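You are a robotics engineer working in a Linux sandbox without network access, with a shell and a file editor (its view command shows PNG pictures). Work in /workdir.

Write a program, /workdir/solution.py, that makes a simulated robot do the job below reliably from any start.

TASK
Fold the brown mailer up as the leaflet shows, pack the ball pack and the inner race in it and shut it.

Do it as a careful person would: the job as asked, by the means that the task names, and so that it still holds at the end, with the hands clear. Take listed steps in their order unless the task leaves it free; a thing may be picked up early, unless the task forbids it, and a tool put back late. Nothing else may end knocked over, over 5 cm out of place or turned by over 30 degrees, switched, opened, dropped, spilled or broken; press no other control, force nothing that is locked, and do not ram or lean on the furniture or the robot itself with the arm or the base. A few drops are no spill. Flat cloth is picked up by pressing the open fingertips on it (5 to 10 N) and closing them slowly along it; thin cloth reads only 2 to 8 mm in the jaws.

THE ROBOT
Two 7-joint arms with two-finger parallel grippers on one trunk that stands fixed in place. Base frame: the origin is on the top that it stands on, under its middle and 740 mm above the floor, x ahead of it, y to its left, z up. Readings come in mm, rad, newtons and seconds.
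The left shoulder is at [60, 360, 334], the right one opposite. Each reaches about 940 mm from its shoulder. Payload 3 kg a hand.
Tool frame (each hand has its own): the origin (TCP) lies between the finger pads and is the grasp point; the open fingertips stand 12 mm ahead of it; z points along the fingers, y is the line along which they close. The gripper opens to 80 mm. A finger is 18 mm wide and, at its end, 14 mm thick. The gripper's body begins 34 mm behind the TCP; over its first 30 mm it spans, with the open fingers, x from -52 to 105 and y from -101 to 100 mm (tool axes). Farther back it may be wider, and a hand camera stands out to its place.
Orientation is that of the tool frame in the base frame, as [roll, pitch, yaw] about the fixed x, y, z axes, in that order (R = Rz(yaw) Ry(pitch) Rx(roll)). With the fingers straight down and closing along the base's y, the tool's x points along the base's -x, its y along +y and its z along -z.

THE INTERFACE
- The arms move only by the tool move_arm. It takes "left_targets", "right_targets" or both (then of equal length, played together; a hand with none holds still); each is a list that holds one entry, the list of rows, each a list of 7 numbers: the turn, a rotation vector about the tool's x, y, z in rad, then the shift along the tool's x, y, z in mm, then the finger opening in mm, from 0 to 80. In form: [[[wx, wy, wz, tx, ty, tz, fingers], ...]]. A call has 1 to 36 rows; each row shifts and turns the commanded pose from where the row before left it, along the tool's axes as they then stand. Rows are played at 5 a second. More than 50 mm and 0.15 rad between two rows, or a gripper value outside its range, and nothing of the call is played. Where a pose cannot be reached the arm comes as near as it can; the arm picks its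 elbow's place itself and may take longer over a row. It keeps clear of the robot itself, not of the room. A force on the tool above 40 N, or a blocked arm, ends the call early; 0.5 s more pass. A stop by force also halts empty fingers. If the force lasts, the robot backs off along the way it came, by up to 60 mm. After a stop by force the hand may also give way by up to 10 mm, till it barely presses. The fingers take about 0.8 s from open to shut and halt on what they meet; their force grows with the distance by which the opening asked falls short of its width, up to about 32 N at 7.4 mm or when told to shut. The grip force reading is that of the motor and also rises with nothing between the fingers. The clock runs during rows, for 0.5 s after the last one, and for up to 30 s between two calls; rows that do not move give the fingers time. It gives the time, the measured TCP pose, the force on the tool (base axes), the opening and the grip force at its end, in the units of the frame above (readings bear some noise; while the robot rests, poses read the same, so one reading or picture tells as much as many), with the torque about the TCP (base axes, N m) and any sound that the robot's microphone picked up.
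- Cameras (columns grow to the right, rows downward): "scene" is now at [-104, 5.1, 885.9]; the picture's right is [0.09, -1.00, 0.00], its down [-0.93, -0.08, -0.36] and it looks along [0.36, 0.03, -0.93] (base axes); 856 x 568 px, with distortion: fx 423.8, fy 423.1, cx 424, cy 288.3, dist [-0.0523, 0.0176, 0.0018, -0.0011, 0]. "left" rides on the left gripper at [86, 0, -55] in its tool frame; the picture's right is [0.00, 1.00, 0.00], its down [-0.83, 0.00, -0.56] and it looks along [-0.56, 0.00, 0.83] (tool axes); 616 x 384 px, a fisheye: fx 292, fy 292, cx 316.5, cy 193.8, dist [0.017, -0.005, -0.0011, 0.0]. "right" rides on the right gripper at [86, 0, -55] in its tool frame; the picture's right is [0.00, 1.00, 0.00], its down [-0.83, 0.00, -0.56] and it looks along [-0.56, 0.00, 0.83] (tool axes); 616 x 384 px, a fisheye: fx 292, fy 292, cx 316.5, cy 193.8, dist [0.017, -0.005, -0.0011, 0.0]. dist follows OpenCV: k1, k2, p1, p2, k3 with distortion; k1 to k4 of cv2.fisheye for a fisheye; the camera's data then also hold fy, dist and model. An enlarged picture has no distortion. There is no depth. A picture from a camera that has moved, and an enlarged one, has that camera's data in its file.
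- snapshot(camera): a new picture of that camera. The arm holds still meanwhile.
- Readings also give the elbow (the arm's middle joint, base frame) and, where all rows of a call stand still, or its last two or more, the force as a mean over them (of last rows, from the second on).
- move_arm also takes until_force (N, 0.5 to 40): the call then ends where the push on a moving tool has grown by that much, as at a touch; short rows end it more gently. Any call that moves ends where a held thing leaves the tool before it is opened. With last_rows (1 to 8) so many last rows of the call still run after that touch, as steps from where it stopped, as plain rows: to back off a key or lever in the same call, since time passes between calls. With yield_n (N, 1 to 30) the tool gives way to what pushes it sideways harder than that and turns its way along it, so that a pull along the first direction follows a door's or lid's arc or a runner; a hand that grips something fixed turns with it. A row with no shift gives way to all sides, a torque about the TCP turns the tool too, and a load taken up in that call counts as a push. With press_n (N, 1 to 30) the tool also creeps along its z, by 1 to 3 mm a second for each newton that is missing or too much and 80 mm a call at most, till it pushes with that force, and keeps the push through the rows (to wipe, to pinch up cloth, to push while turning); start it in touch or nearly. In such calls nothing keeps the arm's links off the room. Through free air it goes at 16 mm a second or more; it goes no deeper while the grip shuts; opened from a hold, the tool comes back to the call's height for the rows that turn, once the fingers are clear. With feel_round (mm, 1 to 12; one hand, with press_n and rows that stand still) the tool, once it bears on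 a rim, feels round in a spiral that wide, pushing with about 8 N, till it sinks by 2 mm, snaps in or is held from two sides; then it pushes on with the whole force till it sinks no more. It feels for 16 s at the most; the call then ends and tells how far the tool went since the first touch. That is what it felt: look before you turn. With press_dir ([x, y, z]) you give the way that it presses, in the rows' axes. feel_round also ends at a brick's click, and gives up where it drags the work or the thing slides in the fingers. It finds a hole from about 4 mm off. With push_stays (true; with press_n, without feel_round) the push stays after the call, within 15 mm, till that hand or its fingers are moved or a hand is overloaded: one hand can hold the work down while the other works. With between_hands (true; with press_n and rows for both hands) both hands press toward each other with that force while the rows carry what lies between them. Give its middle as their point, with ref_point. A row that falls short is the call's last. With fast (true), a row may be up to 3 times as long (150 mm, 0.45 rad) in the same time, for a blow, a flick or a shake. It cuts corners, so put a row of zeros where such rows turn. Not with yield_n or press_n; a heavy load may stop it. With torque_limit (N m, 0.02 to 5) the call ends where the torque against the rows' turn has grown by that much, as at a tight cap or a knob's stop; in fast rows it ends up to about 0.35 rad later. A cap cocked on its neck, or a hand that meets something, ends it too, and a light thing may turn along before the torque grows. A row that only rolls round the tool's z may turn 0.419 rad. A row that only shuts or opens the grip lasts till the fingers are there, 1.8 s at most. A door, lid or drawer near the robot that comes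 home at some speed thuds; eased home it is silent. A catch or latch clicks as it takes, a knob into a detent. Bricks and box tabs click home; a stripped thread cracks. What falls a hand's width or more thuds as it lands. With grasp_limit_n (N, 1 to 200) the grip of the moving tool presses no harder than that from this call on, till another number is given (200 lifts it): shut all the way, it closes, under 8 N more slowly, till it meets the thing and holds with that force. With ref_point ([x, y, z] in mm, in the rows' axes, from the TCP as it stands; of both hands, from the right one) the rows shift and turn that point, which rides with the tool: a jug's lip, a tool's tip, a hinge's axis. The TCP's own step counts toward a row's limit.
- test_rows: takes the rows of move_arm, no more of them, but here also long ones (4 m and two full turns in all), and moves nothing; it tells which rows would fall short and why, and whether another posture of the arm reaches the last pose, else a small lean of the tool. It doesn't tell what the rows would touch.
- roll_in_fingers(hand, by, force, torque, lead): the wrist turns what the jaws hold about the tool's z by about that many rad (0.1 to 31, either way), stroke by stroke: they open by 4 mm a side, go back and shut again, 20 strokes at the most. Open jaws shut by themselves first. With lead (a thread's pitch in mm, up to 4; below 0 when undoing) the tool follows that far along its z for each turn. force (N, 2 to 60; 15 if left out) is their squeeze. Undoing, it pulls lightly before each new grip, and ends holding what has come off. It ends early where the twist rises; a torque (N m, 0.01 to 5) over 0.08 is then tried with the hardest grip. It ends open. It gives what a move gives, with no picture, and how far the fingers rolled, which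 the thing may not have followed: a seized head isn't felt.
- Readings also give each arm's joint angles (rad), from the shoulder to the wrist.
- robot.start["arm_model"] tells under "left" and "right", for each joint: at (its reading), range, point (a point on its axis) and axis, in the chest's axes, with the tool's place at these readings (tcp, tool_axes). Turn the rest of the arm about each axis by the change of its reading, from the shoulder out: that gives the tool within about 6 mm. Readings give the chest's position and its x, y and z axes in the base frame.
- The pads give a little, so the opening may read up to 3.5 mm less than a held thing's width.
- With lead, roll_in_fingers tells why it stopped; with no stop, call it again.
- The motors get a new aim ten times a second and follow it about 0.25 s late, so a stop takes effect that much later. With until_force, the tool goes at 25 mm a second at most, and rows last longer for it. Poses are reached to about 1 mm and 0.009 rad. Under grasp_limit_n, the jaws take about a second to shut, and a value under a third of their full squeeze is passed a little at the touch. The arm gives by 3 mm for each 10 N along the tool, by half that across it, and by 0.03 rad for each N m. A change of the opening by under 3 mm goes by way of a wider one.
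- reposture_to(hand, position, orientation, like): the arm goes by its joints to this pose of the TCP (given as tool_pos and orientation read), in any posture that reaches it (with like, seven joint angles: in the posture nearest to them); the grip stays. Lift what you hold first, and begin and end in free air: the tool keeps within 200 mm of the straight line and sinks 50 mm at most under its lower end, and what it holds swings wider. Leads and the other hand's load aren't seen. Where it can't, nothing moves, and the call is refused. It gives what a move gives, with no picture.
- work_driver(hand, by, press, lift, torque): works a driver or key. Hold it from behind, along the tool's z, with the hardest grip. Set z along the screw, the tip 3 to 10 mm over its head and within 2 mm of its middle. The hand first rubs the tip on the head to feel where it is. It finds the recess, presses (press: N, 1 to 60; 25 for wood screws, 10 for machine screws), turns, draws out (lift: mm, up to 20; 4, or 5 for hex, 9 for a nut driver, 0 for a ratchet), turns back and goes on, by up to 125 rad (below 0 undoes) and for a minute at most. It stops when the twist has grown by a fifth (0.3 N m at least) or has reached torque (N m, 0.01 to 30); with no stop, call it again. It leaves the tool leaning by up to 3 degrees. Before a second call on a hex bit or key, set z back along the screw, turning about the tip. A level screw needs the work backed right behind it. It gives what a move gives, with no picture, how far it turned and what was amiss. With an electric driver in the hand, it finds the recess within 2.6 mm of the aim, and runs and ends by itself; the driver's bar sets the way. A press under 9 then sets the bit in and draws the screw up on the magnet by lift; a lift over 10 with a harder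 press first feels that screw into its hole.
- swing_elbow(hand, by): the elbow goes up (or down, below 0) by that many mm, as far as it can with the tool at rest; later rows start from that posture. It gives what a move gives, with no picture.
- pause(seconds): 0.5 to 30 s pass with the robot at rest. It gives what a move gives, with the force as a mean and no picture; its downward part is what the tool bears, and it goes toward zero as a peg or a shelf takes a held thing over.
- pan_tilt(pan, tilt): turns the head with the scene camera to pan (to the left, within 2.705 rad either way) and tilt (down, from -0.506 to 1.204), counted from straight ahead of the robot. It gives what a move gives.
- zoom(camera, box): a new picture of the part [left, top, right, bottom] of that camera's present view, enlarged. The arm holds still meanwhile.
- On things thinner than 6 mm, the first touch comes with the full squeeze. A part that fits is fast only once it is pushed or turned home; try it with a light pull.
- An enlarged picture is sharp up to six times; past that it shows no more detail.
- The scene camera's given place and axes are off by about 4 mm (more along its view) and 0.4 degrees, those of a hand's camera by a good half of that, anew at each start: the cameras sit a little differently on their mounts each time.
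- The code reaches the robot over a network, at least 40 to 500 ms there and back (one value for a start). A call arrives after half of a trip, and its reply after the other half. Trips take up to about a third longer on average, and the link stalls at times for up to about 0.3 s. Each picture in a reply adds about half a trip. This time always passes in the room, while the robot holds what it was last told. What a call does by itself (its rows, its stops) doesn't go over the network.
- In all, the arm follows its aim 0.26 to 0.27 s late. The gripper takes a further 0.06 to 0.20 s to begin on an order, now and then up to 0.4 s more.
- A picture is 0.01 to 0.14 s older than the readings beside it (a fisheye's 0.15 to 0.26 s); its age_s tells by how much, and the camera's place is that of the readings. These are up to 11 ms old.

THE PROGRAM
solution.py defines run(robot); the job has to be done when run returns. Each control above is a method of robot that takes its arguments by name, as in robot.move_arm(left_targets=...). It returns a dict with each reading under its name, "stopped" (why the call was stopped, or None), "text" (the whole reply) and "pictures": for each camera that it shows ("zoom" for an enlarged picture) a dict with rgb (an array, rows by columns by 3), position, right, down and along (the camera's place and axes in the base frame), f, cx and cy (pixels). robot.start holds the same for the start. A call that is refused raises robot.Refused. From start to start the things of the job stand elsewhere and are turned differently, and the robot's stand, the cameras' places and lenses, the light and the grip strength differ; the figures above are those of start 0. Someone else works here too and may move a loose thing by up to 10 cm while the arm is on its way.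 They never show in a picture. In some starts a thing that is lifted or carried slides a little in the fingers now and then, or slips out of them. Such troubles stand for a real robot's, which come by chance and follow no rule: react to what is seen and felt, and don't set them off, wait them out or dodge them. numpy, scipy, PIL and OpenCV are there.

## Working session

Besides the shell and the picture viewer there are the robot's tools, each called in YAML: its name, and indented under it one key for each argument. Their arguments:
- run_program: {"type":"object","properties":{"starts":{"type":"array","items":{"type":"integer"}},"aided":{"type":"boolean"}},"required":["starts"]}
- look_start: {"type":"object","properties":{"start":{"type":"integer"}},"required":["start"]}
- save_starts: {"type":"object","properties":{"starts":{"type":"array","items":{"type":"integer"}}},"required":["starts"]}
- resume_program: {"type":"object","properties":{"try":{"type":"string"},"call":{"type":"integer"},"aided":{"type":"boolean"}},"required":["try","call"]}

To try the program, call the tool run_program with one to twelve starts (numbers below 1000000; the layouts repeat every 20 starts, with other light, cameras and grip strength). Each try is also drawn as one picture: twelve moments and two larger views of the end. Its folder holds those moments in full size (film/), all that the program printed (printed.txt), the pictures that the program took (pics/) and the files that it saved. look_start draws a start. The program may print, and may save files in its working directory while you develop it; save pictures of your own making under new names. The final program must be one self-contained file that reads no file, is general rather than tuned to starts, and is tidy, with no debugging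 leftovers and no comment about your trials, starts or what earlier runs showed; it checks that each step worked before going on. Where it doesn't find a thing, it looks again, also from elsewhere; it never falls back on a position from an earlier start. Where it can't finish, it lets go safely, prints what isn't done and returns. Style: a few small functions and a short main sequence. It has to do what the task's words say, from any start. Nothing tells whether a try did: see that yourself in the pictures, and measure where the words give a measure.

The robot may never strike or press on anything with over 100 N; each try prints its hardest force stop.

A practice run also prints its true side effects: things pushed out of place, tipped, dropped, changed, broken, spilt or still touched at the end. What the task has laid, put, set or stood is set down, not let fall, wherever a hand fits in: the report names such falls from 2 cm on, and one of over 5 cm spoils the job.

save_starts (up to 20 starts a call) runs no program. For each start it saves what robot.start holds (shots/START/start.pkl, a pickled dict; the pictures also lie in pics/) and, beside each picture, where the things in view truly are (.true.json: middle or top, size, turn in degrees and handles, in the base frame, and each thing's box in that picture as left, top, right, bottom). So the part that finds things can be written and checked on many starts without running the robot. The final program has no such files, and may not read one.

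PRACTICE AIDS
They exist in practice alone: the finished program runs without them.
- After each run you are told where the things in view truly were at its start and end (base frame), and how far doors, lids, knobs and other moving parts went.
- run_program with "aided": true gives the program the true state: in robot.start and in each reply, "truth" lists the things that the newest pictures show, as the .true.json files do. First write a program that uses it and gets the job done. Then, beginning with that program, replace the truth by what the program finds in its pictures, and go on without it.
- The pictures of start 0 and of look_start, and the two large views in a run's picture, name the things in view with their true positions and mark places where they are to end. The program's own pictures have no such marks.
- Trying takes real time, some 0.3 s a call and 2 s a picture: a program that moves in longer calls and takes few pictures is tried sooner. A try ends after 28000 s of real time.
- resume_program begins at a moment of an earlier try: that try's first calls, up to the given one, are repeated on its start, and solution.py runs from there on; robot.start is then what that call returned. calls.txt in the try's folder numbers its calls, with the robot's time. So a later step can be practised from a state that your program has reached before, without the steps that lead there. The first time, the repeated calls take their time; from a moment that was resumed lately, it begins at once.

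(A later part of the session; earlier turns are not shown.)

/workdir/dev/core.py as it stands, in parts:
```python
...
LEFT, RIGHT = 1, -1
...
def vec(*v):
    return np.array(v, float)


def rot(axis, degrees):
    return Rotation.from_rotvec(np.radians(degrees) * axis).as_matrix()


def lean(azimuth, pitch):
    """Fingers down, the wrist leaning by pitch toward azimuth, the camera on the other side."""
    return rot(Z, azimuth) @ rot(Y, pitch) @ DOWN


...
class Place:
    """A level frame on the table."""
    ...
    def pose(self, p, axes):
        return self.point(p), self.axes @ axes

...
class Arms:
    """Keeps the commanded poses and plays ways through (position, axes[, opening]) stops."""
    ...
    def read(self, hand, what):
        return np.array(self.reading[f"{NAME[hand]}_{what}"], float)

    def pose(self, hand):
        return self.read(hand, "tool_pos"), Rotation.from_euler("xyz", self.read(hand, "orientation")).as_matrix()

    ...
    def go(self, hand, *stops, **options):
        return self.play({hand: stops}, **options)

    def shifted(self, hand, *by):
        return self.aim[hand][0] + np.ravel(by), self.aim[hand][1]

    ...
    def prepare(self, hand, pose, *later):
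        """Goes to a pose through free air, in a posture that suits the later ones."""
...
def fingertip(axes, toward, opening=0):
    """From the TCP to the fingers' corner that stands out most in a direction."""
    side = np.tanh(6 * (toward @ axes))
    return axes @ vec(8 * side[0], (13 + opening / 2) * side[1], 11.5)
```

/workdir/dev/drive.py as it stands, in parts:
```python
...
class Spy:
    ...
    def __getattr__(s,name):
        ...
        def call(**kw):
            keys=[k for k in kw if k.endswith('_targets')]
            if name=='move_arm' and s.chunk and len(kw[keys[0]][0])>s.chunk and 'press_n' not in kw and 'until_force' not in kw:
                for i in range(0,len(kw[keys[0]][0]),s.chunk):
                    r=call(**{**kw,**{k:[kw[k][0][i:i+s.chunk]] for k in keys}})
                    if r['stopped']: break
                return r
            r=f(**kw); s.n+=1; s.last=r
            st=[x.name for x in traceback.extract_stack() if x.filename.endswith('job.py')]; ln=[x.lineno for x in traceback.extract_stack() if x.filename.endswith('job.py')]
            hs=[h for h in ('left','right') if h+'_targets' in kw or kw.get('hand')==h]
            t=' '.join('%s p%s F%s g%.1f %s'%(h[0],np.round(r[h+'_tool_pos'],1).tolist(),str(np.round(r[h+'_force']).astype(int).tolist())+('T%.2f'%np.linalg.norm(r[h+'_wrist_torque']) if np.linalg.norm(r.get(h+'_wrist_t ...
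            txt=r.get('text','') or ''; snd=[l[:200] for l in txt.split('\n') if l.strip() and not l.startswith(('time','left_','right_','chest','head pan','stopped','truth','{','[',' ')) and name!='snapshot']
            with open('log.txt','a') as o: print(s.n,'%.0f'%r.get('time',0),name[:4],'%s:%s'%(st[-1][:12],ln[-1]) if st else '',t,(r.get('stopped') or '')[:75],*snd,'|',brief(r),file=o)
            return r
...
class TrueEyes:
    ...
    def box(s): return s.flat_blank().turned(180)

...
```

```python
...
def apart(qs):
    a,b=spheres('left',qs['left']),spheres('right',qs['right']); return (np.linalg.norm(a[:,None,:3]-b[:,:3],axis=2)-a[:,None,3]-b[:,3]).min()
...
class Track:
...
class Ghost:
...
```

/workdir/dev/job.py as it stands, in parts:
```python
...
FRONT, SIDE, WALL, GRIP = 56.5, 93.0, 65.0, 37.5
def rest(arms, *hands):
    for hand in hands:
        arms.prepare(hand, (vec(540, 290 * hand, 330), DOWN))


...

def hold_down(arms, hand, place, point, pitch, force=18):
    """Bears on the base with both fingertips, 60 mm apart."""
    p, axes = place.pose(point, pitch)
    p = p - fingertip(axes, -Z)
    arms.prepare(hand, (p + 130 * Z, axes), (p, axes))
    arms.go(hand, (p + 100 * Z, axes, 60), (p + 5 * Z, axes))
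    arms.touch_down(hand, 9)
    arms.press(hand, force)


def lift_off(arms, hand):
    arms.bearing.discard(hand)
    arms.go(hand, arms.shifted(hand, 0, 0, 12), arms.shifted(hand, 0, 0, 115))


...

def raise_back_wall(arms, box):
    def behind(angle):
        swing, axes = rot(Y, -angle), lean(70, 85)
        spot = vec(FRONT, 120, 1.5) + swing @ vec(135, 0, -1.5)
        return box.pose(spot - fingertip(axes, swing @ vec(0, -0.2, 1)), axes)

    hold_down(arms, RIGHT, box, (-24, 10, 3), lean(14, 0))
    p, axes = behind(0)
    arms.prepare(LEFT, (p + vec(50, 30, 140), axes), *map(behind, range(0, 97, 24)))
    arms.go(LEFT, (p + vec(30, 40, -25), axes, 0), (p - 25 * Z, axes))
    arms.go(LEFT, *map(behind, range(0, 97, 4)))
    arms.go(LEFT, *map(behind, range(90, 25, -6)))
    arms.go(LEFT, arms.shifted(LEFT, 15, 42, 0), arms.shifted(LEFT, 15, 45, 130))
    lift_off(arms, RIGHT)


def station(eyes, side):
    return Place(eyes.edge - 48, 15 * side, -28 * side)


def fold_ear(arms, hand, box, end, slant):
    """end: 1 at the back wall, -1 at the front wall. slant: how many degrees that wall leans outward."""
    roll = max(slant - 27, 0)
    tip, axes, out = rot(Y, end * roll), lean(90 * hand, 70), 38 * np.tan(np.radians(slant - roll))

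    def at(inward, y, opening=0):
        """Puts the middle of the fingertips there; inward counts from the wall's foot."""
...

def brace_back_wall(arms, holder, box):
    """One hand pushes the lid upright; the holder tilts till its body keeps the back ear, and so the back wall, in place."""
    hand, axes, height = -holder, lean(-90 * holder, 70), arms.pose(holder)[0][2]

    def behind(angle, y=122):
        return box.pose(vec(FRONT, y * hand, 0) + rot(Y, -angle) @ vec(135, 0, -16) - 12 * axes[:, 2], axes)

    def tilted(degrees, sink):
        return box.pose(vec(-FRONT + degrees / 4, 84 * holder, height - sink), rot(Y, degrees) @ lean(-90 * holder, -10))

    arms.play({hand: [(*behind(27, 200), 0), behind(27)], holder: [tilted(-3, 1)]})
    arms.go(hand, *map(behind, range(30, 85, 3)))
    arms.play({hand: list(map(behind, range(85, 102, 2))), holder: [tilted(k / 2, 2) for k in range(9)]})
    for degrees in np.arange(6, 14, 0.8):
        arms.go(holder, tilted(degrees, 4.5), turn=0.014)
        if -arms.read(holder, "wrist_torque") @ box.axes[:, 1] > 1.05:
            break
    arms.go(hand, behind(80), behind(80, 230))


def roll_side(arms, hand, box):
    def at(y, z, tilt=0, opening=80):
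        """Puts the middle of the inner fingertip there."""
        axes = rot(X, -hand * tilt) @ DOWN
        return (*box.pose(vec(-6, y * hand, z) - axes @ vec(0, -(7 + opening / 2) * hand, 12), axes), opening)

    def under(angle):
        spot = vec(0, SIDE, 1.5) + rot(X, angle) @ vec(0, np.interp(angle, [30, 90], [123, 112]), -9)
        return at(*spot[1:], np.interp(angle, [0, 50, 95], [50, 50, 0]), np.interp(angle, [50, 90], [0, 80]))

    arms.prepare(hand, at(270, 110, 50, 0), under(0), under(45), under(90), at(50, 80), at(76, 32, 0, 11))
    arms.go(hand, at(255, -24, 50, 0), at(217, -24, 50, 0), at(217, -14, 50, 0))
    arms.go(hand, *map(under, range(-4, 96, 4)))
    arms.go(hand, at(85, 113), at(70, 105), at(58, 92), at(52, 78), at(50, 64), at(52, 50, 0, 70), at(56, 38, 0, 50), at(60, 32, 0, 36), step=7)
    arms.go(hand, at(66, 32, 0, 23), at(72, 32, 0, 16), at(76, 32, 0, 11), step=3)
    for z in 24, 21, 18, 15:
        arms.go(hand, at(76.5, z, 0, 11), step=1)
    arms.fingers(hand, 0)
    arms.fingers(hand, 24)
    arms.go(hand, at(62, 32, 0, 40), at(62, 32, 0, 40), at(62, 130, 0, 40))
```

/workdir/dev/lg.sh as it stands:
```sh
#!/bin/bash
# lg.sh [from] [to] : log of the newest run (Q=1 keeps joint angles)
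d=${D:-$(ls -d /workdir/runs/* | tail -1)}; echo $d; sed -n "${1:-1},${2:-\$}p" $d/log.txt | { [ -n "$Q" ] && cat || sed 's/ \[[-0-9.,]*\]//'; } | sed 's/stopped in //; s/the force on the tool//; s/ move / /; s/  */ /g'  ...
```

```bash
cd /workdir; n=$(grep -n brace runs/043_start0/log.txt | head -1 | cut -d: -f1); D=runs/043_start0 dev/lg.sh $n | cut -c1-230; for s in 3 6; do n=$(grep -n brace runs/043_start$s/log.txt | head -1 | cut -d: -f1);  D=runs/043_start$s dev/lg.sh $((n+3)) | cut -c1-230; done
```

```text
runs/043_start0
89 232 brace_back_w:177 l p[261.2,32.8,38.3] F[0,-1,2]T0.23 g2.7 r p[577.1,-46.7,52.1] F[0,-1,0] g0.0 left joints allow a turn about the tool's z of: [4.887, -3.316] right joints allow a turn about the tool's z of: [1.396, -5.061]
90 236 brace_back_w:178 l p[261.0,32.7,38.2] F[-2,1,4]T0.16 g2.6 r p[530.7,-71.0,116.2] F[1,0,-1] g0.0 left joints allow a turn about the tool's z of: [4.887, -3.316] right joints allow a turn about the tool's z of: [1.571, -5.236
91 238 brace_back_w:178 l p[260.9,32.5,38.2] F[-3,1,5] g2.6 r p[491.1,-92.3,136.4] F[2,-1,0] g0.0 left joints allow a turn about the tool's z of: [4.887, -3.316] right joints allow a turn about the tool's z of: [1.571, -4.189] | r
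92 240 brace_back_w:179 l p[261.4,34.2,38.1] F[-3,0,8]T0.45 g2.6 r p[455.5,-110.6,139.5] F[2,1,-1] g0.0 left joints allow a turn about the tool's z of: [4.712, -3.491] right joints allow a turn about the tool's z of: [1.571, -4.18
93 242 brace_back_w:181 l p[261.9,34.0,38.1] F[-3,1,16]T0.71 g3.3 left joints allow a turn about the tool's z of: [4.712, -3.491] | lfe-4 rw13 F92 rbe89 L5 B91 rfe87 @349,-19,2 y297 t0
94 243 brace_back_w:181 l p[262.1,33.7,38.1] F[-5,2,12]T0.96 g3.4 left joints allow a turn about the tool's z of: [4.538, -3.316] | lfe-5 rw14 F92 rbe89 L5 B91 rfe87 @350,-19,2 y296 t0
95 244 brace_back_w:181 l p[262.4,33.5,38.1] F[-6,1,12]T1.48 g3.3 left joints allow a turn about the tool's z of: [4.538, -3.316] | lfe-5 rw15 F92 rbe89 L5 B91 rfe87 @350,-19,2 y297 t0
96 246 brace_back_w:184 l p[263.7,33.5,38.8] F[-9,0,22]T2.18 g3.2 r p[548.8,-182.2,134.8] F[0,0,0] g0.0 left joints allow a turn about the tool's z of: [4.538, -3.316] right joints allow a turn about the tool's z of: [1.571, -5.06
97 0 snap | F92 rw3 B89 rfe87 @353,-16,2 y298 t0
98 250 repo roll_side:197 r p[479.8,-268.8,112.7] F[-1,0,0] g0.0 | F92 B88 rfe87 rw3 @353,-16,2 y298 t0
99 252 roll_side:198 l p[262.9,35.1,39.7] F[-3,-3,18]T1.86 g3.0 r p[454.9,-222.1,-12.6] F[2,-1,1] g0.0 left joints allow a turn about the tool's z of: [4.538, -3.316] right joints allow a turn about the tool's z of: [3.491, -3.665
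100 254 roll_side:199 l p[268.8,40.6,43.1] F[0,-2,2]T0.22 g2.6 r p[454.7,-221.7,-12.1] F[0,0,0] g0.0 row 3 (left hand): passed its limit at 40 left joints allow a turn about the tool's z of: [4.712, -3.491] right joints allow a tu
101 257 roll_side:199 l p[264.9,34.1,37.9] F[-3,4,15]T0.68 g3.5 r p[455.6,-221.0,12.2] F[1,-2,0] g0.0 left joints allow a turn about the tool's z of: [4.538, -3.491] right joints allow a turn about the tool's z of: [3.316, -3.665]
102 261 roll_side:199 l p[264.4,32.5,37.1] F[-2,1,7]T0.64 g3.1 r p[433.8,-180.1,94.2] F[0,0,0] g11.7 left joints allow a turn about the tool's z of: [4.538, -3.491] right joints allow a turn about the tool's z of: [3.142, -2.618] 
103 263 roll_side:199 l p[264.5,32.4,36.7] F[1,1,3]T0.44 g3.1 r p[415.8,-145.9,122.9] F[1,-1,1] g79.8 left joints allow a turn about the tool's z of: [4.538, -3.491] right joints allow a turn about the tool's z of: [2.094, -3.491]
104 267 roll_side:200 l p[264.2,33.3,36.4] F[-2,3,7]T0.51 g3.1 r p[393.4,-104.0,85.4] F[1,-1,3] g79.9 left joints allow a turn about the tool's z of: [4.538, -3.491] right joints allow a turn about the tool's z of: [1.92, -4.538] 
105 269 roll_side:200 l p[264.8,32.0,36.4] F[0,-2,4]T0.56 g4.1 r p[387.0,-92.5,43.0] F[-2,1,2] g36.1 left joints allow a turn about the tool's z of: [4.538, -2.443] right joints allow a turn about the tool's z of: [2.443, -4.712] 
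106 271 roll_side:201 l p[264.1,34.2,37.8] F[1,0,4]T0.51 g3.3 r p[389.5,-95.8,43.7] F[-1,2,1] g14.0 row 3 (right hand): the held thing left the tool; the commanded left joints allow a turn about the tool's z of: [4.538, -3.491] ri
107 274 roll_side:201 l p[264.0,33.4,36.1] F[-2,2,10]T0.57 g3.9 r p[389.1,-96.6,43.3] F[2,-2,0] g11.2 left joints allow a turn about the tool's z of: [4.538, -3.316] right joints allow a turn about the tool's z of: [2.443, -4.712]
108 276 roll_side:203 l p[264.1,33.3,36.1] F[-1,2,10]T0.61 g3.9 r p[389.3,-96.8,37.0] F[1,0,3] g10.8 left joints allow a turn about the tool's z of: [4.538, -3.491] right joints allow a turn about the tool's z of: [2.443, -4.712] 
109 278 roll_side:203 l p[264.1,33.3,36.1] F[-2,1,10]T0.59 g3.9 r p[389.5,-96.7,36.8] F[1,-2,11] g10.9 left joints allow a turn about the tool's z of: [4.538, -3.491] right joints allow a turn about the tool's z of: [2.443, -4.712
110 279 roll_side:203 l p[264.1,33.3,36.1] F[-1,0,8]T0.61 g3.9 r p[389.6,-96.6,36.5] F[-2,-5,18] g10.6 left joints allow a turn about the tool's z of: [4.538, -3.491] right joints allow a turn about the tool's z of: [2.443, -4.712
111 281 roll_side:203 l p[264.2,33.3,36.1] F[-2,2,12]T0.60 g3.9 r p[389.8,-96.6,35.8] F[-7,-6,25]T0.23 g10.7 left joints allow a turn about the tool's z of: [4.538, -3.491] right joints allow a turn about the tool's z of: [2.443, 
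112 282 roll_side:204 l p[264.3,33.3,36.0] F[-1,1,11]T0.61 g3.9 r p[390.3,-97.1,35.7] F[-2,-7,25]T0.33 g9.1 left joints allow a turn about the tool's z of: [4.538, -3.491] right joints allow a turn about the tool's z of: [2.443, -
113 285 roll_side:205 l p[264.3,33.4,36.0] F[-1,1,10]T0.60 g3.9 r p[390.1,-97.1,36.3] F[0,1,1] g24.1 left joints allow a turn about the tool's z of: [4.538, -3.491] right joints allow a turn about the tool's z of: [2.443, -4.712] 
114 287 roll_side:206 l p[264.1,33.1,35.9] F[1,-1,4]T0.52 g3.9 r p[388.3,-97.6,143.5] F[0,0,0] g40.1 left joints allow a turn about the tool's z of: [4.538, -3.491] right joints allow a turn about the tool's z of: [1.745, -3.84] s
115 0 snap | rt53 F91 ri77 ro87 rfe89 lbe80 rbe89 B38 rw3 @354,-14,2 y299 t0
116 289 repo rest:8 r p[540.3,-291.2,330.5] F[0,0,0] g40.1 stops so far: 1, the hardest at 40 N | F92 lbe80 ri76 B38 rfe89 ro87 rt51 rbe89 @354,-14,2 y299 t0
117 0 snap | F92 lbe80 ri76 B38 rfe89 ro87 rt51 rbe89 @354,-14,2 y299 t0
118 0 snap | F92 lbe80 ri76 B38 rfe89 ro87 rt51 rbe89 @354,-14,2 y299 t0
runs/043_start3
92 214 brace_back_w:179 l p[263.2,34.2,38.1] F[0,-2,1]T0.55 g2.9 r p[456.1,-110.4,141.5] F[2,0,-1] g0.1 left joints allow a turn about the tool's z of: [4.712, -3.491] right joints allow a turn about the tool's z of: [1.571, -4.18
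93 215 brace_back_w:181 l p[263.3,34.6,38.0] F[-5,2,14]T0.95 g2.9 left joints allow a turn about the tool's z of: [4.712, -3.491] | lfe-4 rw14 F92 lbe89 rbe87 L5 B91 rfe85 @351,-17,2 y297 t0
94 216 brace_back_w:181 l p[263.2,34.6,38.0] F[-2,1,6]T1.00 g3.3 left joints allow a turn about the tool's z of: [4.712, -3.491] | lfe-4 rw14 F92 lbe89 rbe87 L5 B91 rfe85 @350,-17,2 y297 t0
95 216 brace_back_w:181 l p[263.0,34.4,38.1] F[-10,1,22]T2.39 g3.5 left joints allow a turn about the tool's z of: [4.538, -3.491] | lfe-5 rw14 F92 lbe88 rbe87 L5 B91 rfe85 @350,-18,2 y296 t0
96 218 brace_back_w:184 l p[264.4,34.2,39.3] F[2,-3,8]T0.66 g3.2 r p[551.4,-182.5,134.0] F[1,0,0] g0.1 left joints allow a turn about the tool's z of: [4.538, -3.491] right joints allow a turn about the tool's z of: [1.571, -5.061
97 0 snap | F92 lbe88 B86 rfe85 @353,-15,2 y298 t1
98 222 repo roll_side:197 r p[479.9,-268.0,112.5] F[1,0,0] g0.1 | F92 lbe91 B84 rfe85 @353,-15,2 y298 t1
99 223 roll_side:198 l p[263.8,34.8,40.0] F[-1,3,9]T1.23 g2.9 r p[455.1,-222.7,-12.0] F[0,-3,0] g0.1 left joints allow a turn about the tool's z of: [4.538, -3.491] right joints allow a turn about the tool's z of: [3.491, -3.665] 
100 225 roll_side:199 l p[267.7,39.8,43.0] F[-2,3,2]T0.30 g2.4 r p[456.2,-222.6,-6.1] F[2,-3,0] g0.1 row 4 (left hand): passed its limit at 42 left joints allow a turn about the tool's z of: [4.712, -3.316] right joints allow a tu
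101 228 roll_side:199 l p[265.1,35.1,39.9] F[-1,1,5]T0.60 g3.4 r p[454.6,-219.5,21.8] F[0,-2,0] g0.1 row 12 (left hand): passed its limit at 40 left joints allow a turn about the tool's z of: [4.712, -3.316] right joints allow a t
102 230 roll_side:199 l p[266.0,33.9,40.0] F[-1,4,7]T0.60 g3.1 r p[450.9,-215.3,44.8] F[0,-1,0] g0.1 row 11 (left hand): passed its limit at 40 left joints allow a turn about the tool's z of: [4.538, -3.316] right joints allow a t
103 0 snap | ri9 rt10 F92 ro14 lbe83 rfe86 rbe87 B42 @355,-14,3 y300 t1
runs/043_start6
86 210 brace_back_w:179 l p[262.8,33.4,38.7] F[0,0,1]T0.42 g3.0 r p[455.2,-110.6,140.2] F[2,0,-1] g0.0 left joints allow a turn about the tool's z of: [4.712, -3.491] right joints allow a turn about the tool's z of: [1.571, -4.189
87 212 brace_back_w:181 l p[263.1,34.1,38.5] F[-10,7,29]T1.13 g3.1 left joints allow a turn about the tool's z of: [4.712, -3.316] | lfe-3 rw27 F92 rbe52 L14 rfe87 B84 @351,-18,2 y297 t0
88 213 brace_back_w:184 l p[264.0,34.2,38.6] F[-3,-1,14]T0.85 g3.1 r p[549.4,-184.2,133.5] F[-1,0,-1] g0.0 left joints allow a turn about the tool's z of: [4.712, -3.316] right joints allow a turn about the tool's z of: [1.571, -5
89 0 snap | F92 rw16 B82 L9 rbe52 rfe87 @353,-16,2 y298 t0
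90 217 repo roll_side:197 r p[479.7,-268.5,112.5] F[0,-1,0] g0.0 | F92 B81 L9 rfe87 rw16 @353,-15,2 y298 t0
91 219 roll_side:198 l p[264.1,35.7,39.2] F[4,0,3]T0.35 g3.1 r p[454.6,-222.4,-11.6] F[2,-1,0] g0.0 left joints allow a turn about the tool's z of: [4.712, -3.316] right joints allow a turn about the tool's z of: [3.491, -3.665] |
92 222 roll_side:199 l p[264.9,34.3,40.3] F[3,0,6]T0.62 g2.6 r p[442.5,-199.1,74.5] F[1,-1,0] g0.0 left joints allow a turn about the tool's z of: [4.712, -3.316] right joints allow a turn about the tool's z of: [3.142, -3.84] | r
93 226 roll_side:199 l p[264.3,34.4,40.0] F[0,2,9]T1.13 g2.6 r p[418.7,-152.3,119.7] F[0,-1,0] g76.0 left joints allow a turn about the tool's z of: [4.712, -3.316] right joints allow a turn about the tool's z of: [2.269, -3.316] 
94 227 roll_side:199 l p[264.6,34.4,39.8] F[3,2,5]T0.49 g2.6 r p[415.7,-145.7,123.4] F[1,0,0] g79.6 left joints allow a turn about the tool's z of: [4.712, -3.316] right joints allow a turn about the tool's z of: [2.094, -3.491] |
95 230 roll_side:200 l p[267.5,36.0,40.1] F[1,0,1]T0.32 g3.1 r p[391.7,-103.5,88.1] F[0,1,1] g80.2 row 12 (left hand): passed its limit at 40 left joints allow a turn about the tool's z of: [4.712, -3.491] right joints allow a tur
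96 234 roll_side:200 l p[267.1,32.5,39.5] F[-2,0,11]T0.59 g3.5 r p[391.6,-101.0,63.2] F[0,0,3] g70.2 left joints allow a turn about the tool's z of: [4.712, -3.491] right joints allow a turn about the tool's z of: [2.618, -4.712] 
97 235 roll_side:200 l p[268.8,31.4,39.4] F[4,-5,7]T0.51 g3.5 r p[386.9,-89.6,51.6] F[-7,7,20]T0.57 g37.8 left joints allow a turn about the tool's z of: [4.712, -2.269] right joints allow a turn about the tool's z of: [2.443, -4.
98 237 roll_side:201 l p[268.8,31.4,39.4] F[2,-4,10]T0.55 g3.5 r p[387.7,-91.0,51.2] F[-8,11,18]T0.46 g33.9 left joints allow a turn about the tool's z of: [4.712, -3.316] right joints allow a turn about the tool's z of: [2.443, -
99 239 roll_side:203 l p[269.3,31.8,40.1] F[0,0,2]T0.44 g3.0 r p[388.3,-90.7,50.8] F[-1,1,4]T0.55 g32.4 row 9 (right hand): passed its limit at 40 left joints allow a turn about the tool's z of: [4.712, -1.92] right joints allow a
100 243 roll_side:203 l p[268.9,31.4,40.0] F[2,0,2]T0.59 g3.4 r p[388.7,-90.8,50.1] F[-2,0,5]T0.56 g31.7 row 12 (right hand): passed its limit at 4 left joints allow a turn about the tool's z of: [4.712, -2.269] right joints allow
101 246 roll_side:203 l p[268.6,31.3,39.5] F[10,-4,11]T0.55 g3.6 r p[388.5,-91.6,48.4] F[-8,8,35]T0.57 g30.3 left joints allow a turn about the tool's z of: [4.712, -3.491] right joints allow a turn about the tool's z of: [2.443, 
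102 247 roll_side:203 l p[268.6,31.3,39.5] F[10,-4,12]T0.56 g3.6 r p[388.5,-91.8,48.2] F[-7,7,34]T0.57 g29.7 left joints allow a turn about the tool's z of: [4.712, -3.491] right joints allow a turn about the tool's z of: [2.443, 
103 249 roll_side:203 l p[268.9,32.0,39.9] F[3,-1,-1]T0.47 g3.4 r p[388.5,-91.3,48.3] F[-2,2,5]T0.65 g29.8 row 3 (right hand): passed its limit at 43 left joints allow a turn about the tool's z of: [4.712, -2.618] right joints all
104 252 roll_side:203 l p[268.9,32.4,39.8] F[2,0,1]T0.47 g3.4 r p[388.4,-91.1,48.2] F[-1,2,6]T0.67 g29.8 row 12 (right hand): passed its limit at 4 left joints allow a turn about the tool's z of: [4.538, -2.967] right joints allow
105 255 roll_side:203 l p[268.4,32.6,39.6] F[2,1,1]T0.47 g3.4 r p[388.5,-91.0,48.1] F[-1,1,6]T0.73 g29.5 row 12 (right hand): passed its limit at 4 left joints allow a turn about the tool's z of: [4.712, -2.793] right joints allow
106 0 snap | ri111 ro90 rt36 rfe90 rbe90 F91 B63 rw16 L7 @358,-16,2 y299 t0
```

```bash
cd /workdir/dev
sed -i "s/'stopped','truth','{','\[',' '))/'stopped','truth','{','[',' ','left joints','right joints','stops so far'))/" drive.py; cat twin.py; cat t5.py
```

```text
"""Rough offline stand-in (floating hands + my guess of the card) for checking motion geometry."""
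import mujoco, copy
from lib import *
from ghost import Track,fk,where
from PIL import Image, ImageDraw
from scipy.spatial import ConvexHull
def rect(x0,x1,y0,y1): return [(x0,y0),(x1,y0),(x1,y1),(x0,y1)]
def mir(P,sx,sy): return [(x*sx,y*sy) for x,y in P]
PAN={'base':(None,(0,0),None,0,[rect(-56.5,56.5,-85,85)]+[mir(r,1,s) for s in (1,-1) for r in (rect(-56.5,56.5,89.5,93),rect(-18,18,85,89.5),rect(42,56.5,85,89.5),rect(-56.5,-42,85,89.5))]),
 'front wall':('base',(56.5,0),(0,-1,0),180,[rect(56.5,122.5,-90,90)]),
 'back wall':('base',(-56.5,0),(0,1,0),180,[rect(-121.5,-56.5,-90,90)]),
 'lid':('back wall',(-121.5,0),(0,1,0),165,[rect(-232,-121.5,-82.5,82.5)]),
 'tuck':('lid',(-232,0),(0,1,0),155,[[(-232,-77.5),(-232,77.5),(-266,77.5),(-284,70),(-291,52),(-291,-52),(-284,-70),(-266,-77.5)]])}
for n,s in (('right',1),('left',-1)):
    ear=[(60,89.5),(120,89.5),(119,118),(104,143),(60,143)]
    PAN[n+' front ear']=('front wall',(89.5,89.5*s),(s,0,0),60,[mir(ear,1,s)])
    PAN[n+' back ear']=('back wall',(-89.5,89.5*s),(s,0,0),60,[mir(ear,-1,s)])
    PAN[n+' outer wall']=('base',(0,93*s),(s,0,0),117,[mir(rect(-58.5,58.5,93,158),1,s)])
    PAN[n+' wall top']=(n+' outer wall',(0,158*s),(s,0,0),110,[mir(rect(-54,54,158,165),1,s)])
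    PAN[n+' inner wall']=(n+' wall top',(0,165*s),(s,0,0),108,[mir([(-54,165),(54,165),(51.5,228.3),(-51.5,228.3)],1,s)])
    PAN[n+' lid wing']=('lid',(-175,82.5*s),(s,0,0),100,[mir([(-125,82.5),(-127,97),(-134,112),(-149,128),(-171,138),(-206,138),(-226,88),(-226,82.5)],1,s)])
def fmt(v): return ' '.join('%.6g'%x for x in np.ravel(v))
def boxpts(x,y,z): return [(a,b,c) for a in x for b in y for c in z]
HANDG={'body':boxpts((-20,20),(-102,102),(-110,-41))+boxpts((-7,7),(-98,98),(-34,)),'blackbox':boxpts((-52,-20),(-17,17),(-82,-45)),'camera':boxpts((76,112),(-18,18),(-84,-48)),
 'bracket':boxpts((20,80),(-15,15),(-100,-75)),'link7':[(46*np.cos(a),46*np.sin(a),z) for a in np.arange(12)*np.pi/6 for z in (-110,-290)]}
FING={'tip':boxpts((-9,9),(0,14.5),(-6,10.6))+boxpts((-7.6,7.6),(1.2,13.1),(12,)),'stem':boxpts((-9,9),(8,14.5),(-6,))+boxpts((-10.5,10.5),(14,26),(-22,-34))}
def build(edge,items):
    meshes=[]; V={}
    def geom(name,pts,extra):
        pts=A(pts,float); V[name]=pts; meshes.append('<mesh name="%s" vertex="%s"/>'%(name,fmt(pts/1000))); return '<geom name="%s" type="mesh" mesh="%s" %s/>'%(name,name,extra)
    def panel(n):
        par,piv,ax,L,polys=PAN[n]; o=A(piv,float)-(A(PAN[par][1]) if par else 0)
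        s='<body name="%s" pos="%s 0">'%(n,fmt(o/1000))+('<joint name="%s" axis="%s" armature="2e-5" damping="0.002"/>'%(n,fmt(ax)) if par else '<joint type="free" armature="0" damping="0"/>')
        for k,P in enumerate(polys):
            P=A(P,float)-piv; pts=[(x,y,z) for x,y in P for z in (-1.5,1.5)]; ex='density="170" priority="1" friction="0.35" contype="1" conaffinity="7"'
            if len(P)==4 and len(set(P[:,0]))==2:
                V['%s/%d'%(n,k)]=A(pts); s+='<geom name="%s/%d" type="box" pos="%s 0" size="%s 0.0015" %s/>'%(n,k,fmt(P.mean(0)/1000),fmt(np.ptp(P,axis=0)/2000),ex)
            else: s+=geom('%s/%d'%(n,k),pts,ex)
        return s+''.join(panel(c) for c in PAN if PAN[c][0]==n)+'</body>'
    body=panel('base'); eq=''
    for h,ct,ca in (('left',2,5),('right',4,3)):
        ex='contype="%d" conaffinity="%d" mass="0" friction="1"'%(ct,ca)
        body+='<body name="H%s" gravcomp="1"><freejoint/><inertial pos="0 0 0" mass="3" diaginertia=".02 .02 .02"/>'%h+''.join(geom('H%s %s'%(h,k),v,ex) for k,v in HANDG.items())
        for s in (1,-1):
            body+='<body name="H%s%d" gravcomp="1"><joint name="H%s%d" type="slide" axis="0 %d 0" range="0 0.04" damping="60" armature="0.3"/><inertial pos="0 0 0" mass=".02" diaginertia="1e-5 1e-5 1e-5"/>'%(h,s,h,s,s)+''.join(geom('H%s %s%d'%(h,k,s),A(v)*[1,s,1],ex) for k,v in FING.items())+'</body>'
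        body+='</body>'; eq+='<joint joint1="H%s1" joint2="H%s-1" solref="0.004 1"/>'%(h,h)
    V['table']=A(boxpts((-100,edge),(-480,525),(-40,0)),float)
    for n,(p,yaw,pts,m) in items.items():
        body+='<body name="%s" pos="%s" euler="0 0 %g"><freejoint/>%s</body>'%(n,fmt(A(p)/1000),np.radians(yaw),geom(n,pts,'mass="%g" friction="0.6" contype="1" conaffinity="7"'%m))
    xml='''<mujoco><compiler angle="radian"/><option timestep="0.001" integrator="implicitfast" cone="elliptic" impratio="10"><flag multiccd="enable"/></option>
<default><geom solref="0.003 1" solimp="0.98 0.999 0.0005"/></default><asset>%s</asset><worldbody><geom name="table" type="box" pos="%s" size="%s" contype="1" conaffinity="7"/>%s</worldbody><equality>%s</equality></mujoco>'''%(''.join(meshes),fmt(V['table'].mean(0)/1000),fmt(np.ptp(V['table'],axis=0)/2000),body,eq)
    return mujoco.MjModel.from_xml_string(xml),V
class Twin:
    class Refused(Exception): pass
    def __init__(s,x=230,y=0,yaw=90,edge=400,items=None,setk=0.585):
        s.m,s.V=build(edge,items or {}); s.d=mujoco.MjData(s.m); m,d=s.m,s.d; s.setk=setk; s.items=list(items or {})
        s.names=[n for n in PAN if n!='base']; s.j=A([m.joint(n).id for n in s.names]); s.qa=m.jnt_qposadr[s.j]; s.L=A([PAN[n][3] for n in s.names])/180
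        s.tmax=np.zeros(len(s.j)); s.tr=np.zeros(len(s.j)); s.place(x,y,yaw)
        s.cmd={}; s.gap={h:80. for h in HANDS}; s.lim={h:32. for h in HANDS}; s.stay={}; s.F={h:np.zeros(3) for h in HANDS}; s.hits={}; s.frames=[]; s.trace=[]; s.lock={}
        s.H={h:(m.body('H'+h).id,m.jnt_qposadr[m.body('H'+h).jntadr[0]],m.body('H'+h).dofadr[0]) for h in HANDS}
        s.T=Track()
        for h in HANDS: s.put(h,*fk(h,s.T.q[h]),80)
        s.bad=A([m.geom(i).name.startswith('H') and 'tip' not in m.geom(i).name and 'stem' not in m.geom(i).name for i in range(m.ngeom)]); s.ish=A([m.geom(i).name.startswith('H') for i in range(m.ngeom)])
        mujoco.mj_forward(m,d); s.start=s.reply(None)
    def place(s,x,y,yaw): s.d.qpos[:7]=[x/1000,y/1000,0.0015,*Rot.from_euler('z',yaw-90,degrees=True).as_quat()[[3,0,1,2]]]
    def crease(s,**kw):
        for n,a in kw.items():
            i=s.names.index(n.replace('_',' ')); s.tmax[i]=a; s.tr[i]=max(0,s.setk*a-6); s.d.qpos[s.qa[i]]=np.radians(s.tr[i])
    def put(s,h,p,R,gap=None):
        _,q,v=s.H[h]; s.d.qpos[q:q+7]=[*(p/1000),*Rot.from_matrix(R).as_quat()[[3,0,1,2]]]; s.d.qvel[v:v+6]=0; s.cmd[h]=(A(p,float),R)
        if gap is not None: s.d.qpos[q+7:q+9]=gap/2000; s.gap[h]=gap
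        mujoco.mj_forward(s.m,s.d)
    def pose(s,h): b=s.H[h][0]; return s.d.xpos[b]*1000,s.d.xmat[b].reshape(3,3).copy()
    def tick(s):
        m,d=s.m,s.d; th=np.degrees(d.qpos[s.qa]); s.tmax=np.maximum(s.tmax,th); k=s.setk
        s.tr=np.minimum(np.maximum(s.tr,k*th-6),k*th+np.maximum(0.26*s.tmax,6)+(k-0.585)*0)
        top=np.maximum(s.tmax,10); K=np.interp(top,[10,55,86,114],[.28,.27,.19,.17])*s.L/np.radians(top-np.maximum(0,k*top-6))
        m.jnt_stiffness[s.j]=K; m.qpos_spring[s.qa]=np.radians(s.tr)
        for n in ('left','right'):
            i=[s.names.index(n+w) for w in (' outer wall',' wall top',' inner wall')]
            if n not in s.lock:
                b=m.body(n+' inner wall').id; sg=1 if n=='right' else -1; e=d.xmat[1].reshape(3,3).T@(d.xpos[b]+d.xmat[b].reshape(3,3)@[0,.067*sg,0]-d.xpos[1])*1000
                if th[i].sum()>250 and e[1]*sg>85 and e[2]<1: s.lock[n]=d.time; print('  [click %s]'%n)
            if n in s.lock: m.jnt_stiffness[s.j[i]]=15; m.qpos_spring[s.qa[i]]=np.pi/2; m.dof_armature[m.jnt_dofadr[s.j[i]]]=1e-4
        for h in HANDS:
            b,q,v=s.H[h]; p,R=s.pose(h); c,C=s.cmd[h]; e=R.T@(c-p); f=R@(e*[6.7,6.7,3.3]); E=C@R.T
            w=0.5*A([E[2,1]-E[1,2],E[0,2]-E[2,0],E[1,0]-E[0,1]]); vel=s.vel.get(h,(0,0)) if hasattr(s,'vel') else (0,0)
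            f=f+220*(vel[0]-d.qvel[v:v+3]); d.xfrc_applied[b,:3]=f; d.xfrc_applied[b,3:]=33*w+1.4*(vel[1]-R@d.qvel[v+3:v+6])
            s.F[h]+=(-f-s.F[h])*0.05
            g=np.clip((s.gap[h]/2000-d.qpos[q+7])*(8650 if s.gap[h]>0.1 else 1e5),-s.lim[h],32); d.qfrc_applied[v+6:v+8]=g if abs(g)<3.2 or d.qvel[v+6]*np.sign(g)<0.045 else np.sign(g)*3
        mujoco.mj_step(m,d,2)
    def watch(s):
        d=s.d
        for c in d.contact:
            a,b=c.geom
            if c.dist<0 and (s.bad[a] or s.bad[b] or (s.ish[a] and s.ish[b] and s.m.geom(a).name[:3]!=s.m.geom(b).name[:3])): s.hits.setdefault((s.m.geom(a).name,s.m.geom(b).name),round(d.time,1))
    def glide(s,goal,T,press=None,until=None):
        n=int(round(T/0.002)); p0={h:s.cmd[h] for h in goal}; w={h:Rot.from_matrix(goal[h][1]@p0[h][1].T).as_rotvec() for h in goal}
        dR={h:Rot.from_rotvec(w[h]/n).as_matrix() for h in goal}; dp={h:(goal[h][0]-p0[h][0])/n for h in goal}; s.vel={h:(dp[h]/2,w[h]/T) for h in goal}
        for k in range(n):
            for h in goal: s.cmd[h]=(s.cmd[h][0]+dp[h],dR[h]@s.cmd[h][1])
            for h,(dv,f) in (press or {}).items(): s.cmd[h]=(s.cmd[h][0]+dv*np.clip(2*(f+s.F[h]@dv),-16,16)*0.002,s.cmd[h][1])
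            s.tick()
            if k%10==0:
                s.watch()
                for h in HANDS:
                    if np.linalg.norm(s.F[h])>40: s.vel={}; return 'stopped: %s hand force passed its limit at 40 N'%h
                for h in goal:
                    if until and np.linalg.norm(s.F[h]-until[1][h])>until[0]: s.vel={}; return 'changed by as much as was asked'
        s.vel={}
    def move_arm(s,left_targets=None,right_targets=None,until_force=None,press_n=None,press_dir=None,push_stays=False,grasp_limit_n=None,**kw):
        rows={h:t[0] for h,t in (('left',left_targets),('right',right_targets)) if t}; why=None
        for h in HANDS:
            if h in rows: s.stay.pop(h,None); s.lim[h]=min(32,grasp_limit_n or s.lim[h])
            elif h not in s.stay: s.cmd[h]=s.pose(h)
        press={h:(s.cmd[h][1]@unit(press_dir or [0,0,1]),press_n) for h in rows} if press_n else {}; f0={h:s.F[h].copy() for h in HANDS}
        for k in range(len(next(iter(rows.values())))):
            goal={}
            for h in rows:
                r=A(rows[h][k]); p,R=s.cmd[h]; assert np.linalg.norm(r[3:6])<=50 and (np.linalg.norm(r[:3])<=0.15 or (np.linalg.norm(r[:2])<1e-6 and abs(r[2])<0.42)),r
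                goal[h]=(p+R@r[3:6],R@Rot.from_rotvec(r[:3]).as_matrix()); s.gap[h]=r[6]
            T=max([0.2]+[np.linalg.norm(rows[h][k][3:6])/25 for h in rows if until_force])
            why=s.glide(goal,T,{**s.stay,**press},until_force and (until_force,f0)); [s.T.row(h,*s.cmd[h]) for h in rows]
            if s.film: s.snap()
            if why:
                for h in rows: s.cmd[h]=s.pose(h)
                break
        s.glide({},0.5,{**s.stay,**press})
        if push_stays: s.stay.update(press)
        return s.reply(why)
    film=False; old={}
    def pause(s,seconds): s.glide({},min(seconds,1),s.stay); return s.reply(None)
    def snapshot(s,camera): return s.reply(None)
    def reposture_to(s,hand,position,orientation,like=None):
        s.stay.pop(hand,None)
        for pose in s.T.joint_way(hand,A(position,float),Rot.from_euler('xyz',orientation).as_matrix(),like):
            s.put(hand,*pose); s.glide({},0.02,s.stay)
            for c in s.d.contact:
                if any(s.m.geom(g).name.startswith('H'+hand) for g in c.geom): s.hits.setdefault(('transit',*[s.m.geom(g).name for g in c.geom]),0)
        return s.reply(None)
    def reply(s,why):
        d=s.d; r={'time':d.time,'stopped':why,'text':'','pictures':{}}
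        for h in HANDS:
            p,R=s.pose(h); r.update({h+'_tool_pos':p,h+'_orientation':Rot.from_matrix(R).as_euler('xyz'),h+'_force':s.F[h].copy(),h+'_finger_gap':d.qpos[s.H[h][1]+7]*2000,h+'_joint angles':[.2,0,.1,2.1,0,1,.3]})
        R=d.xmat[1].reshape(3,3); T=[{'name':'brown mailer','centre':(d.xpos[1]*1000).round(1).tolist(),'yaw':round(90+np.degrees(np.arctan2(R[1,0],R[0,0])),1),'tilt':round(np.degrees(np.arccos(min(1,R[2,2]))))}]
        T+=[{'name':'brown mailer '+n,'now':np.degrees(d.qpos[a]),'pivot':d.body(n).xpos*1000} for n,a in zip(s.names,s.qa)]
        T+=[{'name':n,'centre':(d.body(n).xpos*1000).round(1).tolist(),'yaw':np.degrees(np.arctan2(d.body(n).xmat[3],d.body(n).xmat[0]))} for n in s.items]
        r['truth']=T
        new={k:v for k,v in s.hits.items() if k not in s.old}; s.old=s.hits; s.hits={}
        if new: print('  [hits]',where(),*new)
        return s.T.fill(r)
    def snap(s):
        s.frames.append((s.d.time,{n:(s.d.xmat[b].reshape(3,3)@v.T).T+s.d.xpos[b]*1000 for n,v in s.V.items() for b in [s.m.geom(n).bodyid[0]]}))
    def state(s): return pickle.dumps((s.d.qpos.copy(),s.tmax,s.tr,s.cmd,s.gap,s.lim,s.stay,s.lock,s.T.q))
    def restore(s,b):
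        q,s.tmax,s.tr,s.cmd,s.gap,s.lim,s.stay,s.lock,s.T.q=pickle.loads(b); s.d.qpos[:len(q)]=q; s.d.qvel[:]=0; mujoco.mj_forward(s.m,s.d); s.start=s.reply(None)
def draw(fr,az,el,c,W=400,H=330,sc=0.8):
    t,G=fr; a,e=np.radians([az,el]); v=A([np.cos(e)*np.cos(a),np.cos(e)*np.sin(a),np.sin(e)]); r=A([-np.sin(a),np.cos(a),0]); u=np.cross(v,r)
    img=np.full((H,W,3),235,np.uint8); zb=np.full((H,W),-1e9,np.float32); yy,xx=np.mgrid[:H,:W]
    for n,P in G.items():
        col=(90,90,95) if n=='table' else (120,160,230) if n.startswith('Hl') else (120,210,140) if n.startswith('Hr') else (230,120,80) if 'ear' in n or 'wing' in n else (215,175,115) if '/' in n else (200,60,200)
        Q=np.c_[(P-c)@r*sc+W/2,H/2-(P-c)@u*sc,(P-c)@v]; hull=ConvexHull(P)
        for f,q in zip(hull.simplices,hull.equations):
            if q[:3]@v<=1e-3: continue
            mk=np.zeros((H,W),np.uint8); cv2.fillConvexPoly(mk,np.round(Q[f,:2]*16).astype(np.int32),1,shift=4); mk=mk>0
            if not mk.any(): continue
            try: k=np.linalg.solve(np.c_[Q[f,:2],np.ones(3)],Q[f,2])
            except Exception: continue
            z=np.clip(k[0]*xx[mk]+k[1]*yy[mk]+k[2],Q[f,2].min(),Q[f,2].max()); w=z>zb[mk]; iy,ix=yy[mk][w],xx[mk][w]; zb[iy,ix]=z[w]; img[iy,ix]=A(col)*(0.62+0.38*(q[:3]@unit(v+0.6*u+0.5*r)))
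    im=Image.fromarray(img); ImageDraw.Draw(im).text((3,3),'%.1f'%t,fill='red'); return im
def sheet(frames,views,c,n=8,cols=4,out='/workdir/pics/t.png',**kw):
    idx=np.unique(np.linspace(0,len(frames)-1,n).round().astype(int)); ims=[draw(frames[i],*v,A(c,float),**kw) for v in views for i in idx]; w,h=ims[0].size
    S=Image.new('RGB',(w*cols,h*((len(ims)+cols-1)//cols)))
    for k,im in enumerate(ims): S.paste(im,(k%cols*w,k//cols*h))
    S.save(out)
if __name__=='__main__':
    import time
    T=Twin(); T.crease(front_wall=140,back_wall=140); t=time.time(); r=T.pause(1); print(time.time()-t,angles(r)); T.snap(); t=time.time(); sheet(T.frames,[(30,30),(90,10)],[300,0,100],sc=0.5); print(time.time()-t)
from drive import *
import twin,time
if os.path.exists('log.txt'): os.remove('log.txt')
T=twin.Twin(310,30,270,400); T.crease(front_wall=103,back_wall=88); T.film=True
arms=Arms(Spy(T)); eyes=TrueEyes(arms)
try:
    rest(arms,LEFT,RIGHT)
    box=station(eyes,LEFT); grip_front_wall(arms,RIGHT,eyes.box(),35,42,box); T.frames=[]
    fold_ears(arms,LEFT,box,{1:50}); twin.sheet(T.frames,[(40,25)],[380,30,60],n=12,sc=0.9); let_go(arms,RIGHT,box); rest(arms,LEFT,RIGHT)
    box=station(eyes,RIGHT); grip_front_wall(arms,LEFT,eyes.box(),35,84,box)
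    fold_ears(arms,RIGHT,box,{-1:0,1:52})
    brace_back_wall(arms,LEFT,box)
    roll_side(arms,RIGHT,box); let_go(arms,LEFT,box)
except Failed as e: print('FAILED',e)
open('/tmp/s5.pkl','wb').write(T.state())
```

```bash
cd /workdir; for s in 0 3 6; do echo; grep -E "nudge|snap" runs/043_start$s/log.txt | head -32 | grep -E "snap|limit" | sed 's/left joints allow.*|/|/; s/right joints allow.*|/|/' | cut -c1-150 | head -8; done;  grep -E "raise_|hold_down|lift_off" runs/043_start0/log.txt | sed 's/left joints allow.*|/|/; s/right joints allow.*|/|/' | cut -c1-200
```

```text
3 0 snap bring_to_edg:30   |  @230,-18,2 y71 t0
9 0 snap bring_to_edg:30   |  @310,24,2 y106 t0
15 0 snap bring_to_edg:30   |  @344,12,2 y91 t0
18 0 snap    |  @344,12,2 y91 t0
31 0 snap    | F54 @344,13,2 y91 t0
40 0 snap    | F54 @303,31,2 y271 t0
53 0 snap    | B38 @304,32,2 y270 t0
59 0 snap    | F90 B35 @351,14,2 y242 t0

3 0 snap bring_to_edg:30   |  @206,7,2 y107 t0
9 0 snap bring_to_edg:30   |  @287,-34,2 y77 t0
15 0 snap bring_to_edg:30   |  @333,-16,2 y94 t0
18 0 snap    |  @333,-16,2 y94 t0
31 0 snap    | F53 @332,-16,2 y94 t0
40 0 snap    | F53 @305,28,2 y271 t0
53 0 snap    | lw4 B37 @306,29,2 y271 t0
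59 0 snap    | F90 B34 @351,15,2 y242 t0

3 0 snap bring_to_edg:30   |  @247,30,2 y111 t0
9 0 snap bring_to_edg:30   |  @320,0,2 y83 t0
12 0 snap    |  @320,0,2 y83 t0
25 0 snap    | F54 @320,0,2 y83 t0
34 0 snap    | F54 @303,28,2 y271 t0
47 0 snap    | B38 @303,28,2 y271 t0
53 0 snap    | F90 B35 @352,14,2 y242 t0
70 0 snap    | F89 B35 @353,-16,2 y298 t0
19 46 repo hold_down:44 l p[338.5,-28.6,145.0] F[0,-1,0] g0.0 [0.6,0.1,0.3,2.5,-0.4,0.4,1.1]  |  @344,12,2 y91 t0
20 48 move hold_down:45 l p[339.3,-28.2,19.9] F[0,0,1] g59.8   |  @344,12,2 y91 t0
21 50 move hold_down:46 l p[338.3,-29.6,16.8] F[1,0,-1] g59.8  stopped in row 8 (left hand): the force on the tool changed by as much as w |  @344,12,2 y91 t0
22 53 move hold_down:47 l p[338.4,-29.7,16.5] F[-1,4,15]T0.15 g59.8   |  @344,12,2 y91 t0
23 56 repo raise_front_:66 r p[531.2,-105.9,123.6] F[0,1,0] g0.2 [0.2,1.0,0.0,1.4,0.8,2.0,0.5]  |  @344,12,2 y91 t0
24 58 move raise_front_:67 l p[338.4,-29.8,16.5] F[-1,3,13]T0.17 g59.9  r p[470.2,-65.7,-15.0] F[0,-1,-1] g0.2   |  @344,12,2 y91 t0
25 65 move raise_front_:68 l p[338.4,-29.7,16.5] F[-2,2,15]T0.20 g59.9  r p[400.5,-60.4,62.9] F[3,0,0] g0.2   | F109 @344,12,2 y91 t0
26 68 move raise_front_:69 l p[338.5,-29.8,16.5] F[-2,3,14]T0.16 g59.9  r p[506.5,-91.3,55.4] F[1,0,0] g0.2   | F54 @344,12,2 y91 t0
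27 69 move lift_off:52 l p[338.0,-28.3,125.5] F[0,0,0] g59.8   | F54 @344,13,2 y91 t0
28 71 move raise_front_:71 r p[507.2,-90.7,166.1] F[0,0,0] g0.2   | F54 @344,13,2 y91 t0
41 110 repo hold_down:44 r p[278.9,40.6,144.6] F[0,0,0] g69.7 [0.6,0.1,0.4,2.5,-0.1,0.5,0.9]  | F54 @303,31,2 y271 t0
42 111 move hold_down:45 r p[278.6,40.6,19.6] F[0,0,0] g59.8   | F54 @303,31,2 y271 t0
43 114 move hold_down:46 r p[278.8,40.5,15.3] F[0,-1,0] g59.8  stopped in row 8 (right hand): the force on the tool changed by as much as  | F54 @303,31,2 y271 t0
44 116 move hold_down:47 r p[278.9,40.6,15.2] F[-2,-5,14] g59.8   | F54 @303,31,2 y271 t0
45 120 repo raise_back_w:131 l p[541.6,197.2,132.7] F[0,1,0] g59.8 [0.3,0.7,-0.5,2.0,1.4,1.9,0.4]  | F54 @303,31,2 y271 t0
46 122 move raise_back_w:132 l p[491.1,166.9,-32.0] F[0,1,0] g0.1  r p[279.2,40.8,15.2] F[-2,-3,14] g59.8   | F54 @303,31,2 y271 t0
47 128 move raise_back_w:133 l p[360.0,158.6,139.0] F[1,1,0] g0.1  r p[280.1,41.4,15.1] F[0,-1,14] g59.8   | lw8 F54 B92 L7 @304,32,2 y270 t0
48 131 move raise_back_w:134 l p[491.3,161.4,61.1] F[0,0,0] g0.1  r p[280.1,41.4,15.1] F[0,-2,14] g59.8   | F54 B38 @304,32,2 y270 t0
49 133 move raise_back_w:135 l p[505.5,206.0,189.8] F[0,0,0] g0.1  r p[280.1,41.4,15.1] F[0,-2,13] g59.8   | F54 B38 @304,32,2 y270 t0
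50 134 move lift_off:52 r p[278.5,40.2,123.9] F[-1,1,0] g59.8   | F54 B38 @304,32,2 y270 t0
```

```bash
cd /workdir/dev; cp job.py job_v2.py; python3 - <<'EOF'
s=open('job.py').read()
a=s.index('def raise_back_wall'); b=s.index('def station')
s=s[:a]+'''def raise_back_wall(arms, box):
    """The left hand swings the lid up and right over, so that the back wall stays upright; the right hand holds the blank down."""
    def behind(angle, radius=135, y=118):
        swing, axes = rot(Y, -angle), lean(np.interp(angle, [80, 126], [70, 20]), np.interp(angle, [80, 126, 150], [85, 48, 30]))
        spot = vec(FRONT, y, 1.5) + swing @ vec(radius, 0, -1.5)
        return box.pose(spot - fingertip(axes, swing @ Z), axes)

    hold_down(arms, RIGHT, box, (-24, 10, 3), lean(14, 0))
    over = [*map(behind, range(30, 131, 4)), behind(130, 120, 60), behind(128, 57, 15)]
    p, axes = behind(0)
    arms.prepare(LEFT, (p + vec(50, 30, 140), axes), behind(0), *over[::5], over[-1])
    arms.go(LEFT, (p + vec(30, 40, -25), axes, 0), (p - 25 * Z, axes))
    arms.go(LEFT, *map(behind, range(0, 89, 4)), *map(behind, range(84, 29, -6)))
    lift_off(arms, RIGHT)
    hold_down(arms, RIGHT, box, (0, -203, 3), lean(90, 0), 26, 72)
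    arms.go(LEFT, *over, step=12)
    for _ in range(3):
        arms.go(LEFT, *[behind(angle, 57, 15) for angle in np.arange(130, 168, 1.5)], until_force=26)
        arms.go(LEFT, *[arms.aim[LEFT]] * 8)
        arms.go(LEFT, behind(140, 57, 15), behind(128, 57, 15), step=2)
    arms.go(LEFT, *over[:9:-1], step=12)
    arms.go(LEFT, arms.shifted(LEFT, 15, 45, 0), arms.shifted(LEFT, 60, 110, 90))
    lift_off(arms, RIGHT)


'''+s[b:]
s=s.replace('''def hold_down(arms, hand, place, point, pitch, force=18):
    """Bears on the base with both fingertips, 60 mm apart."""''','''def hold_down(arms, hand, place, point, pitch, force=18, opening=60):
    """Bears on the card with both fingertips."""''').replace("(p + 100 * Z, axes, 60)","(p + 100 * Z, axes, opening)")
a=s.index('def brace_back_wall'); b=s.index('def roll_side')
s=s[:a]+s[b:]
open('job.py','w').write(s)
EOF
cat > g7.py <<'EOF'
from drive import *
from ghost import Ghost,Track
Track.quiet=True
for y0 in (30,55,80):
  for hd in (0,8,16):
    G=Ghost(); arms=Arms(G); rest(arms,LEFT,RIGHT)
    try: raise_back_wall(arms,Place(303,y0,hd)); rest(arms,LEFT,RIGHT)
    except Failed as e: print(e)
    print(y0,hd,G.T.worst)
EOF
python3 g7.py
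```

```text
30 0 {'r stops': (3, 'hold_down:44'), 'l cell': (-3, 'raise_back:144')}
30 8 {'r stops': (14, 'hold_down:44'), 'l cell': (-20, 'raise_back:144')}
30 16 {'l cell': (-37, 'raise_back:144')}
55 0 {'r stops': (10, 'hold_down:44'), 'l cell': (-28, 'raise_back:144')}
55 8 {'l cell': (-45, 'raise_back:144')}
55 16 {'l cell': (-62, 'raise_back:144')}
80 0 {'l cell': (-53, 'raise_back:144')}
80 8 {'l cell': (-70, 'raise_back:144'), 'l table': (15, 'raise_back:134')}
80 16 {'l cell': (-87, 'raise_back:144')}
```

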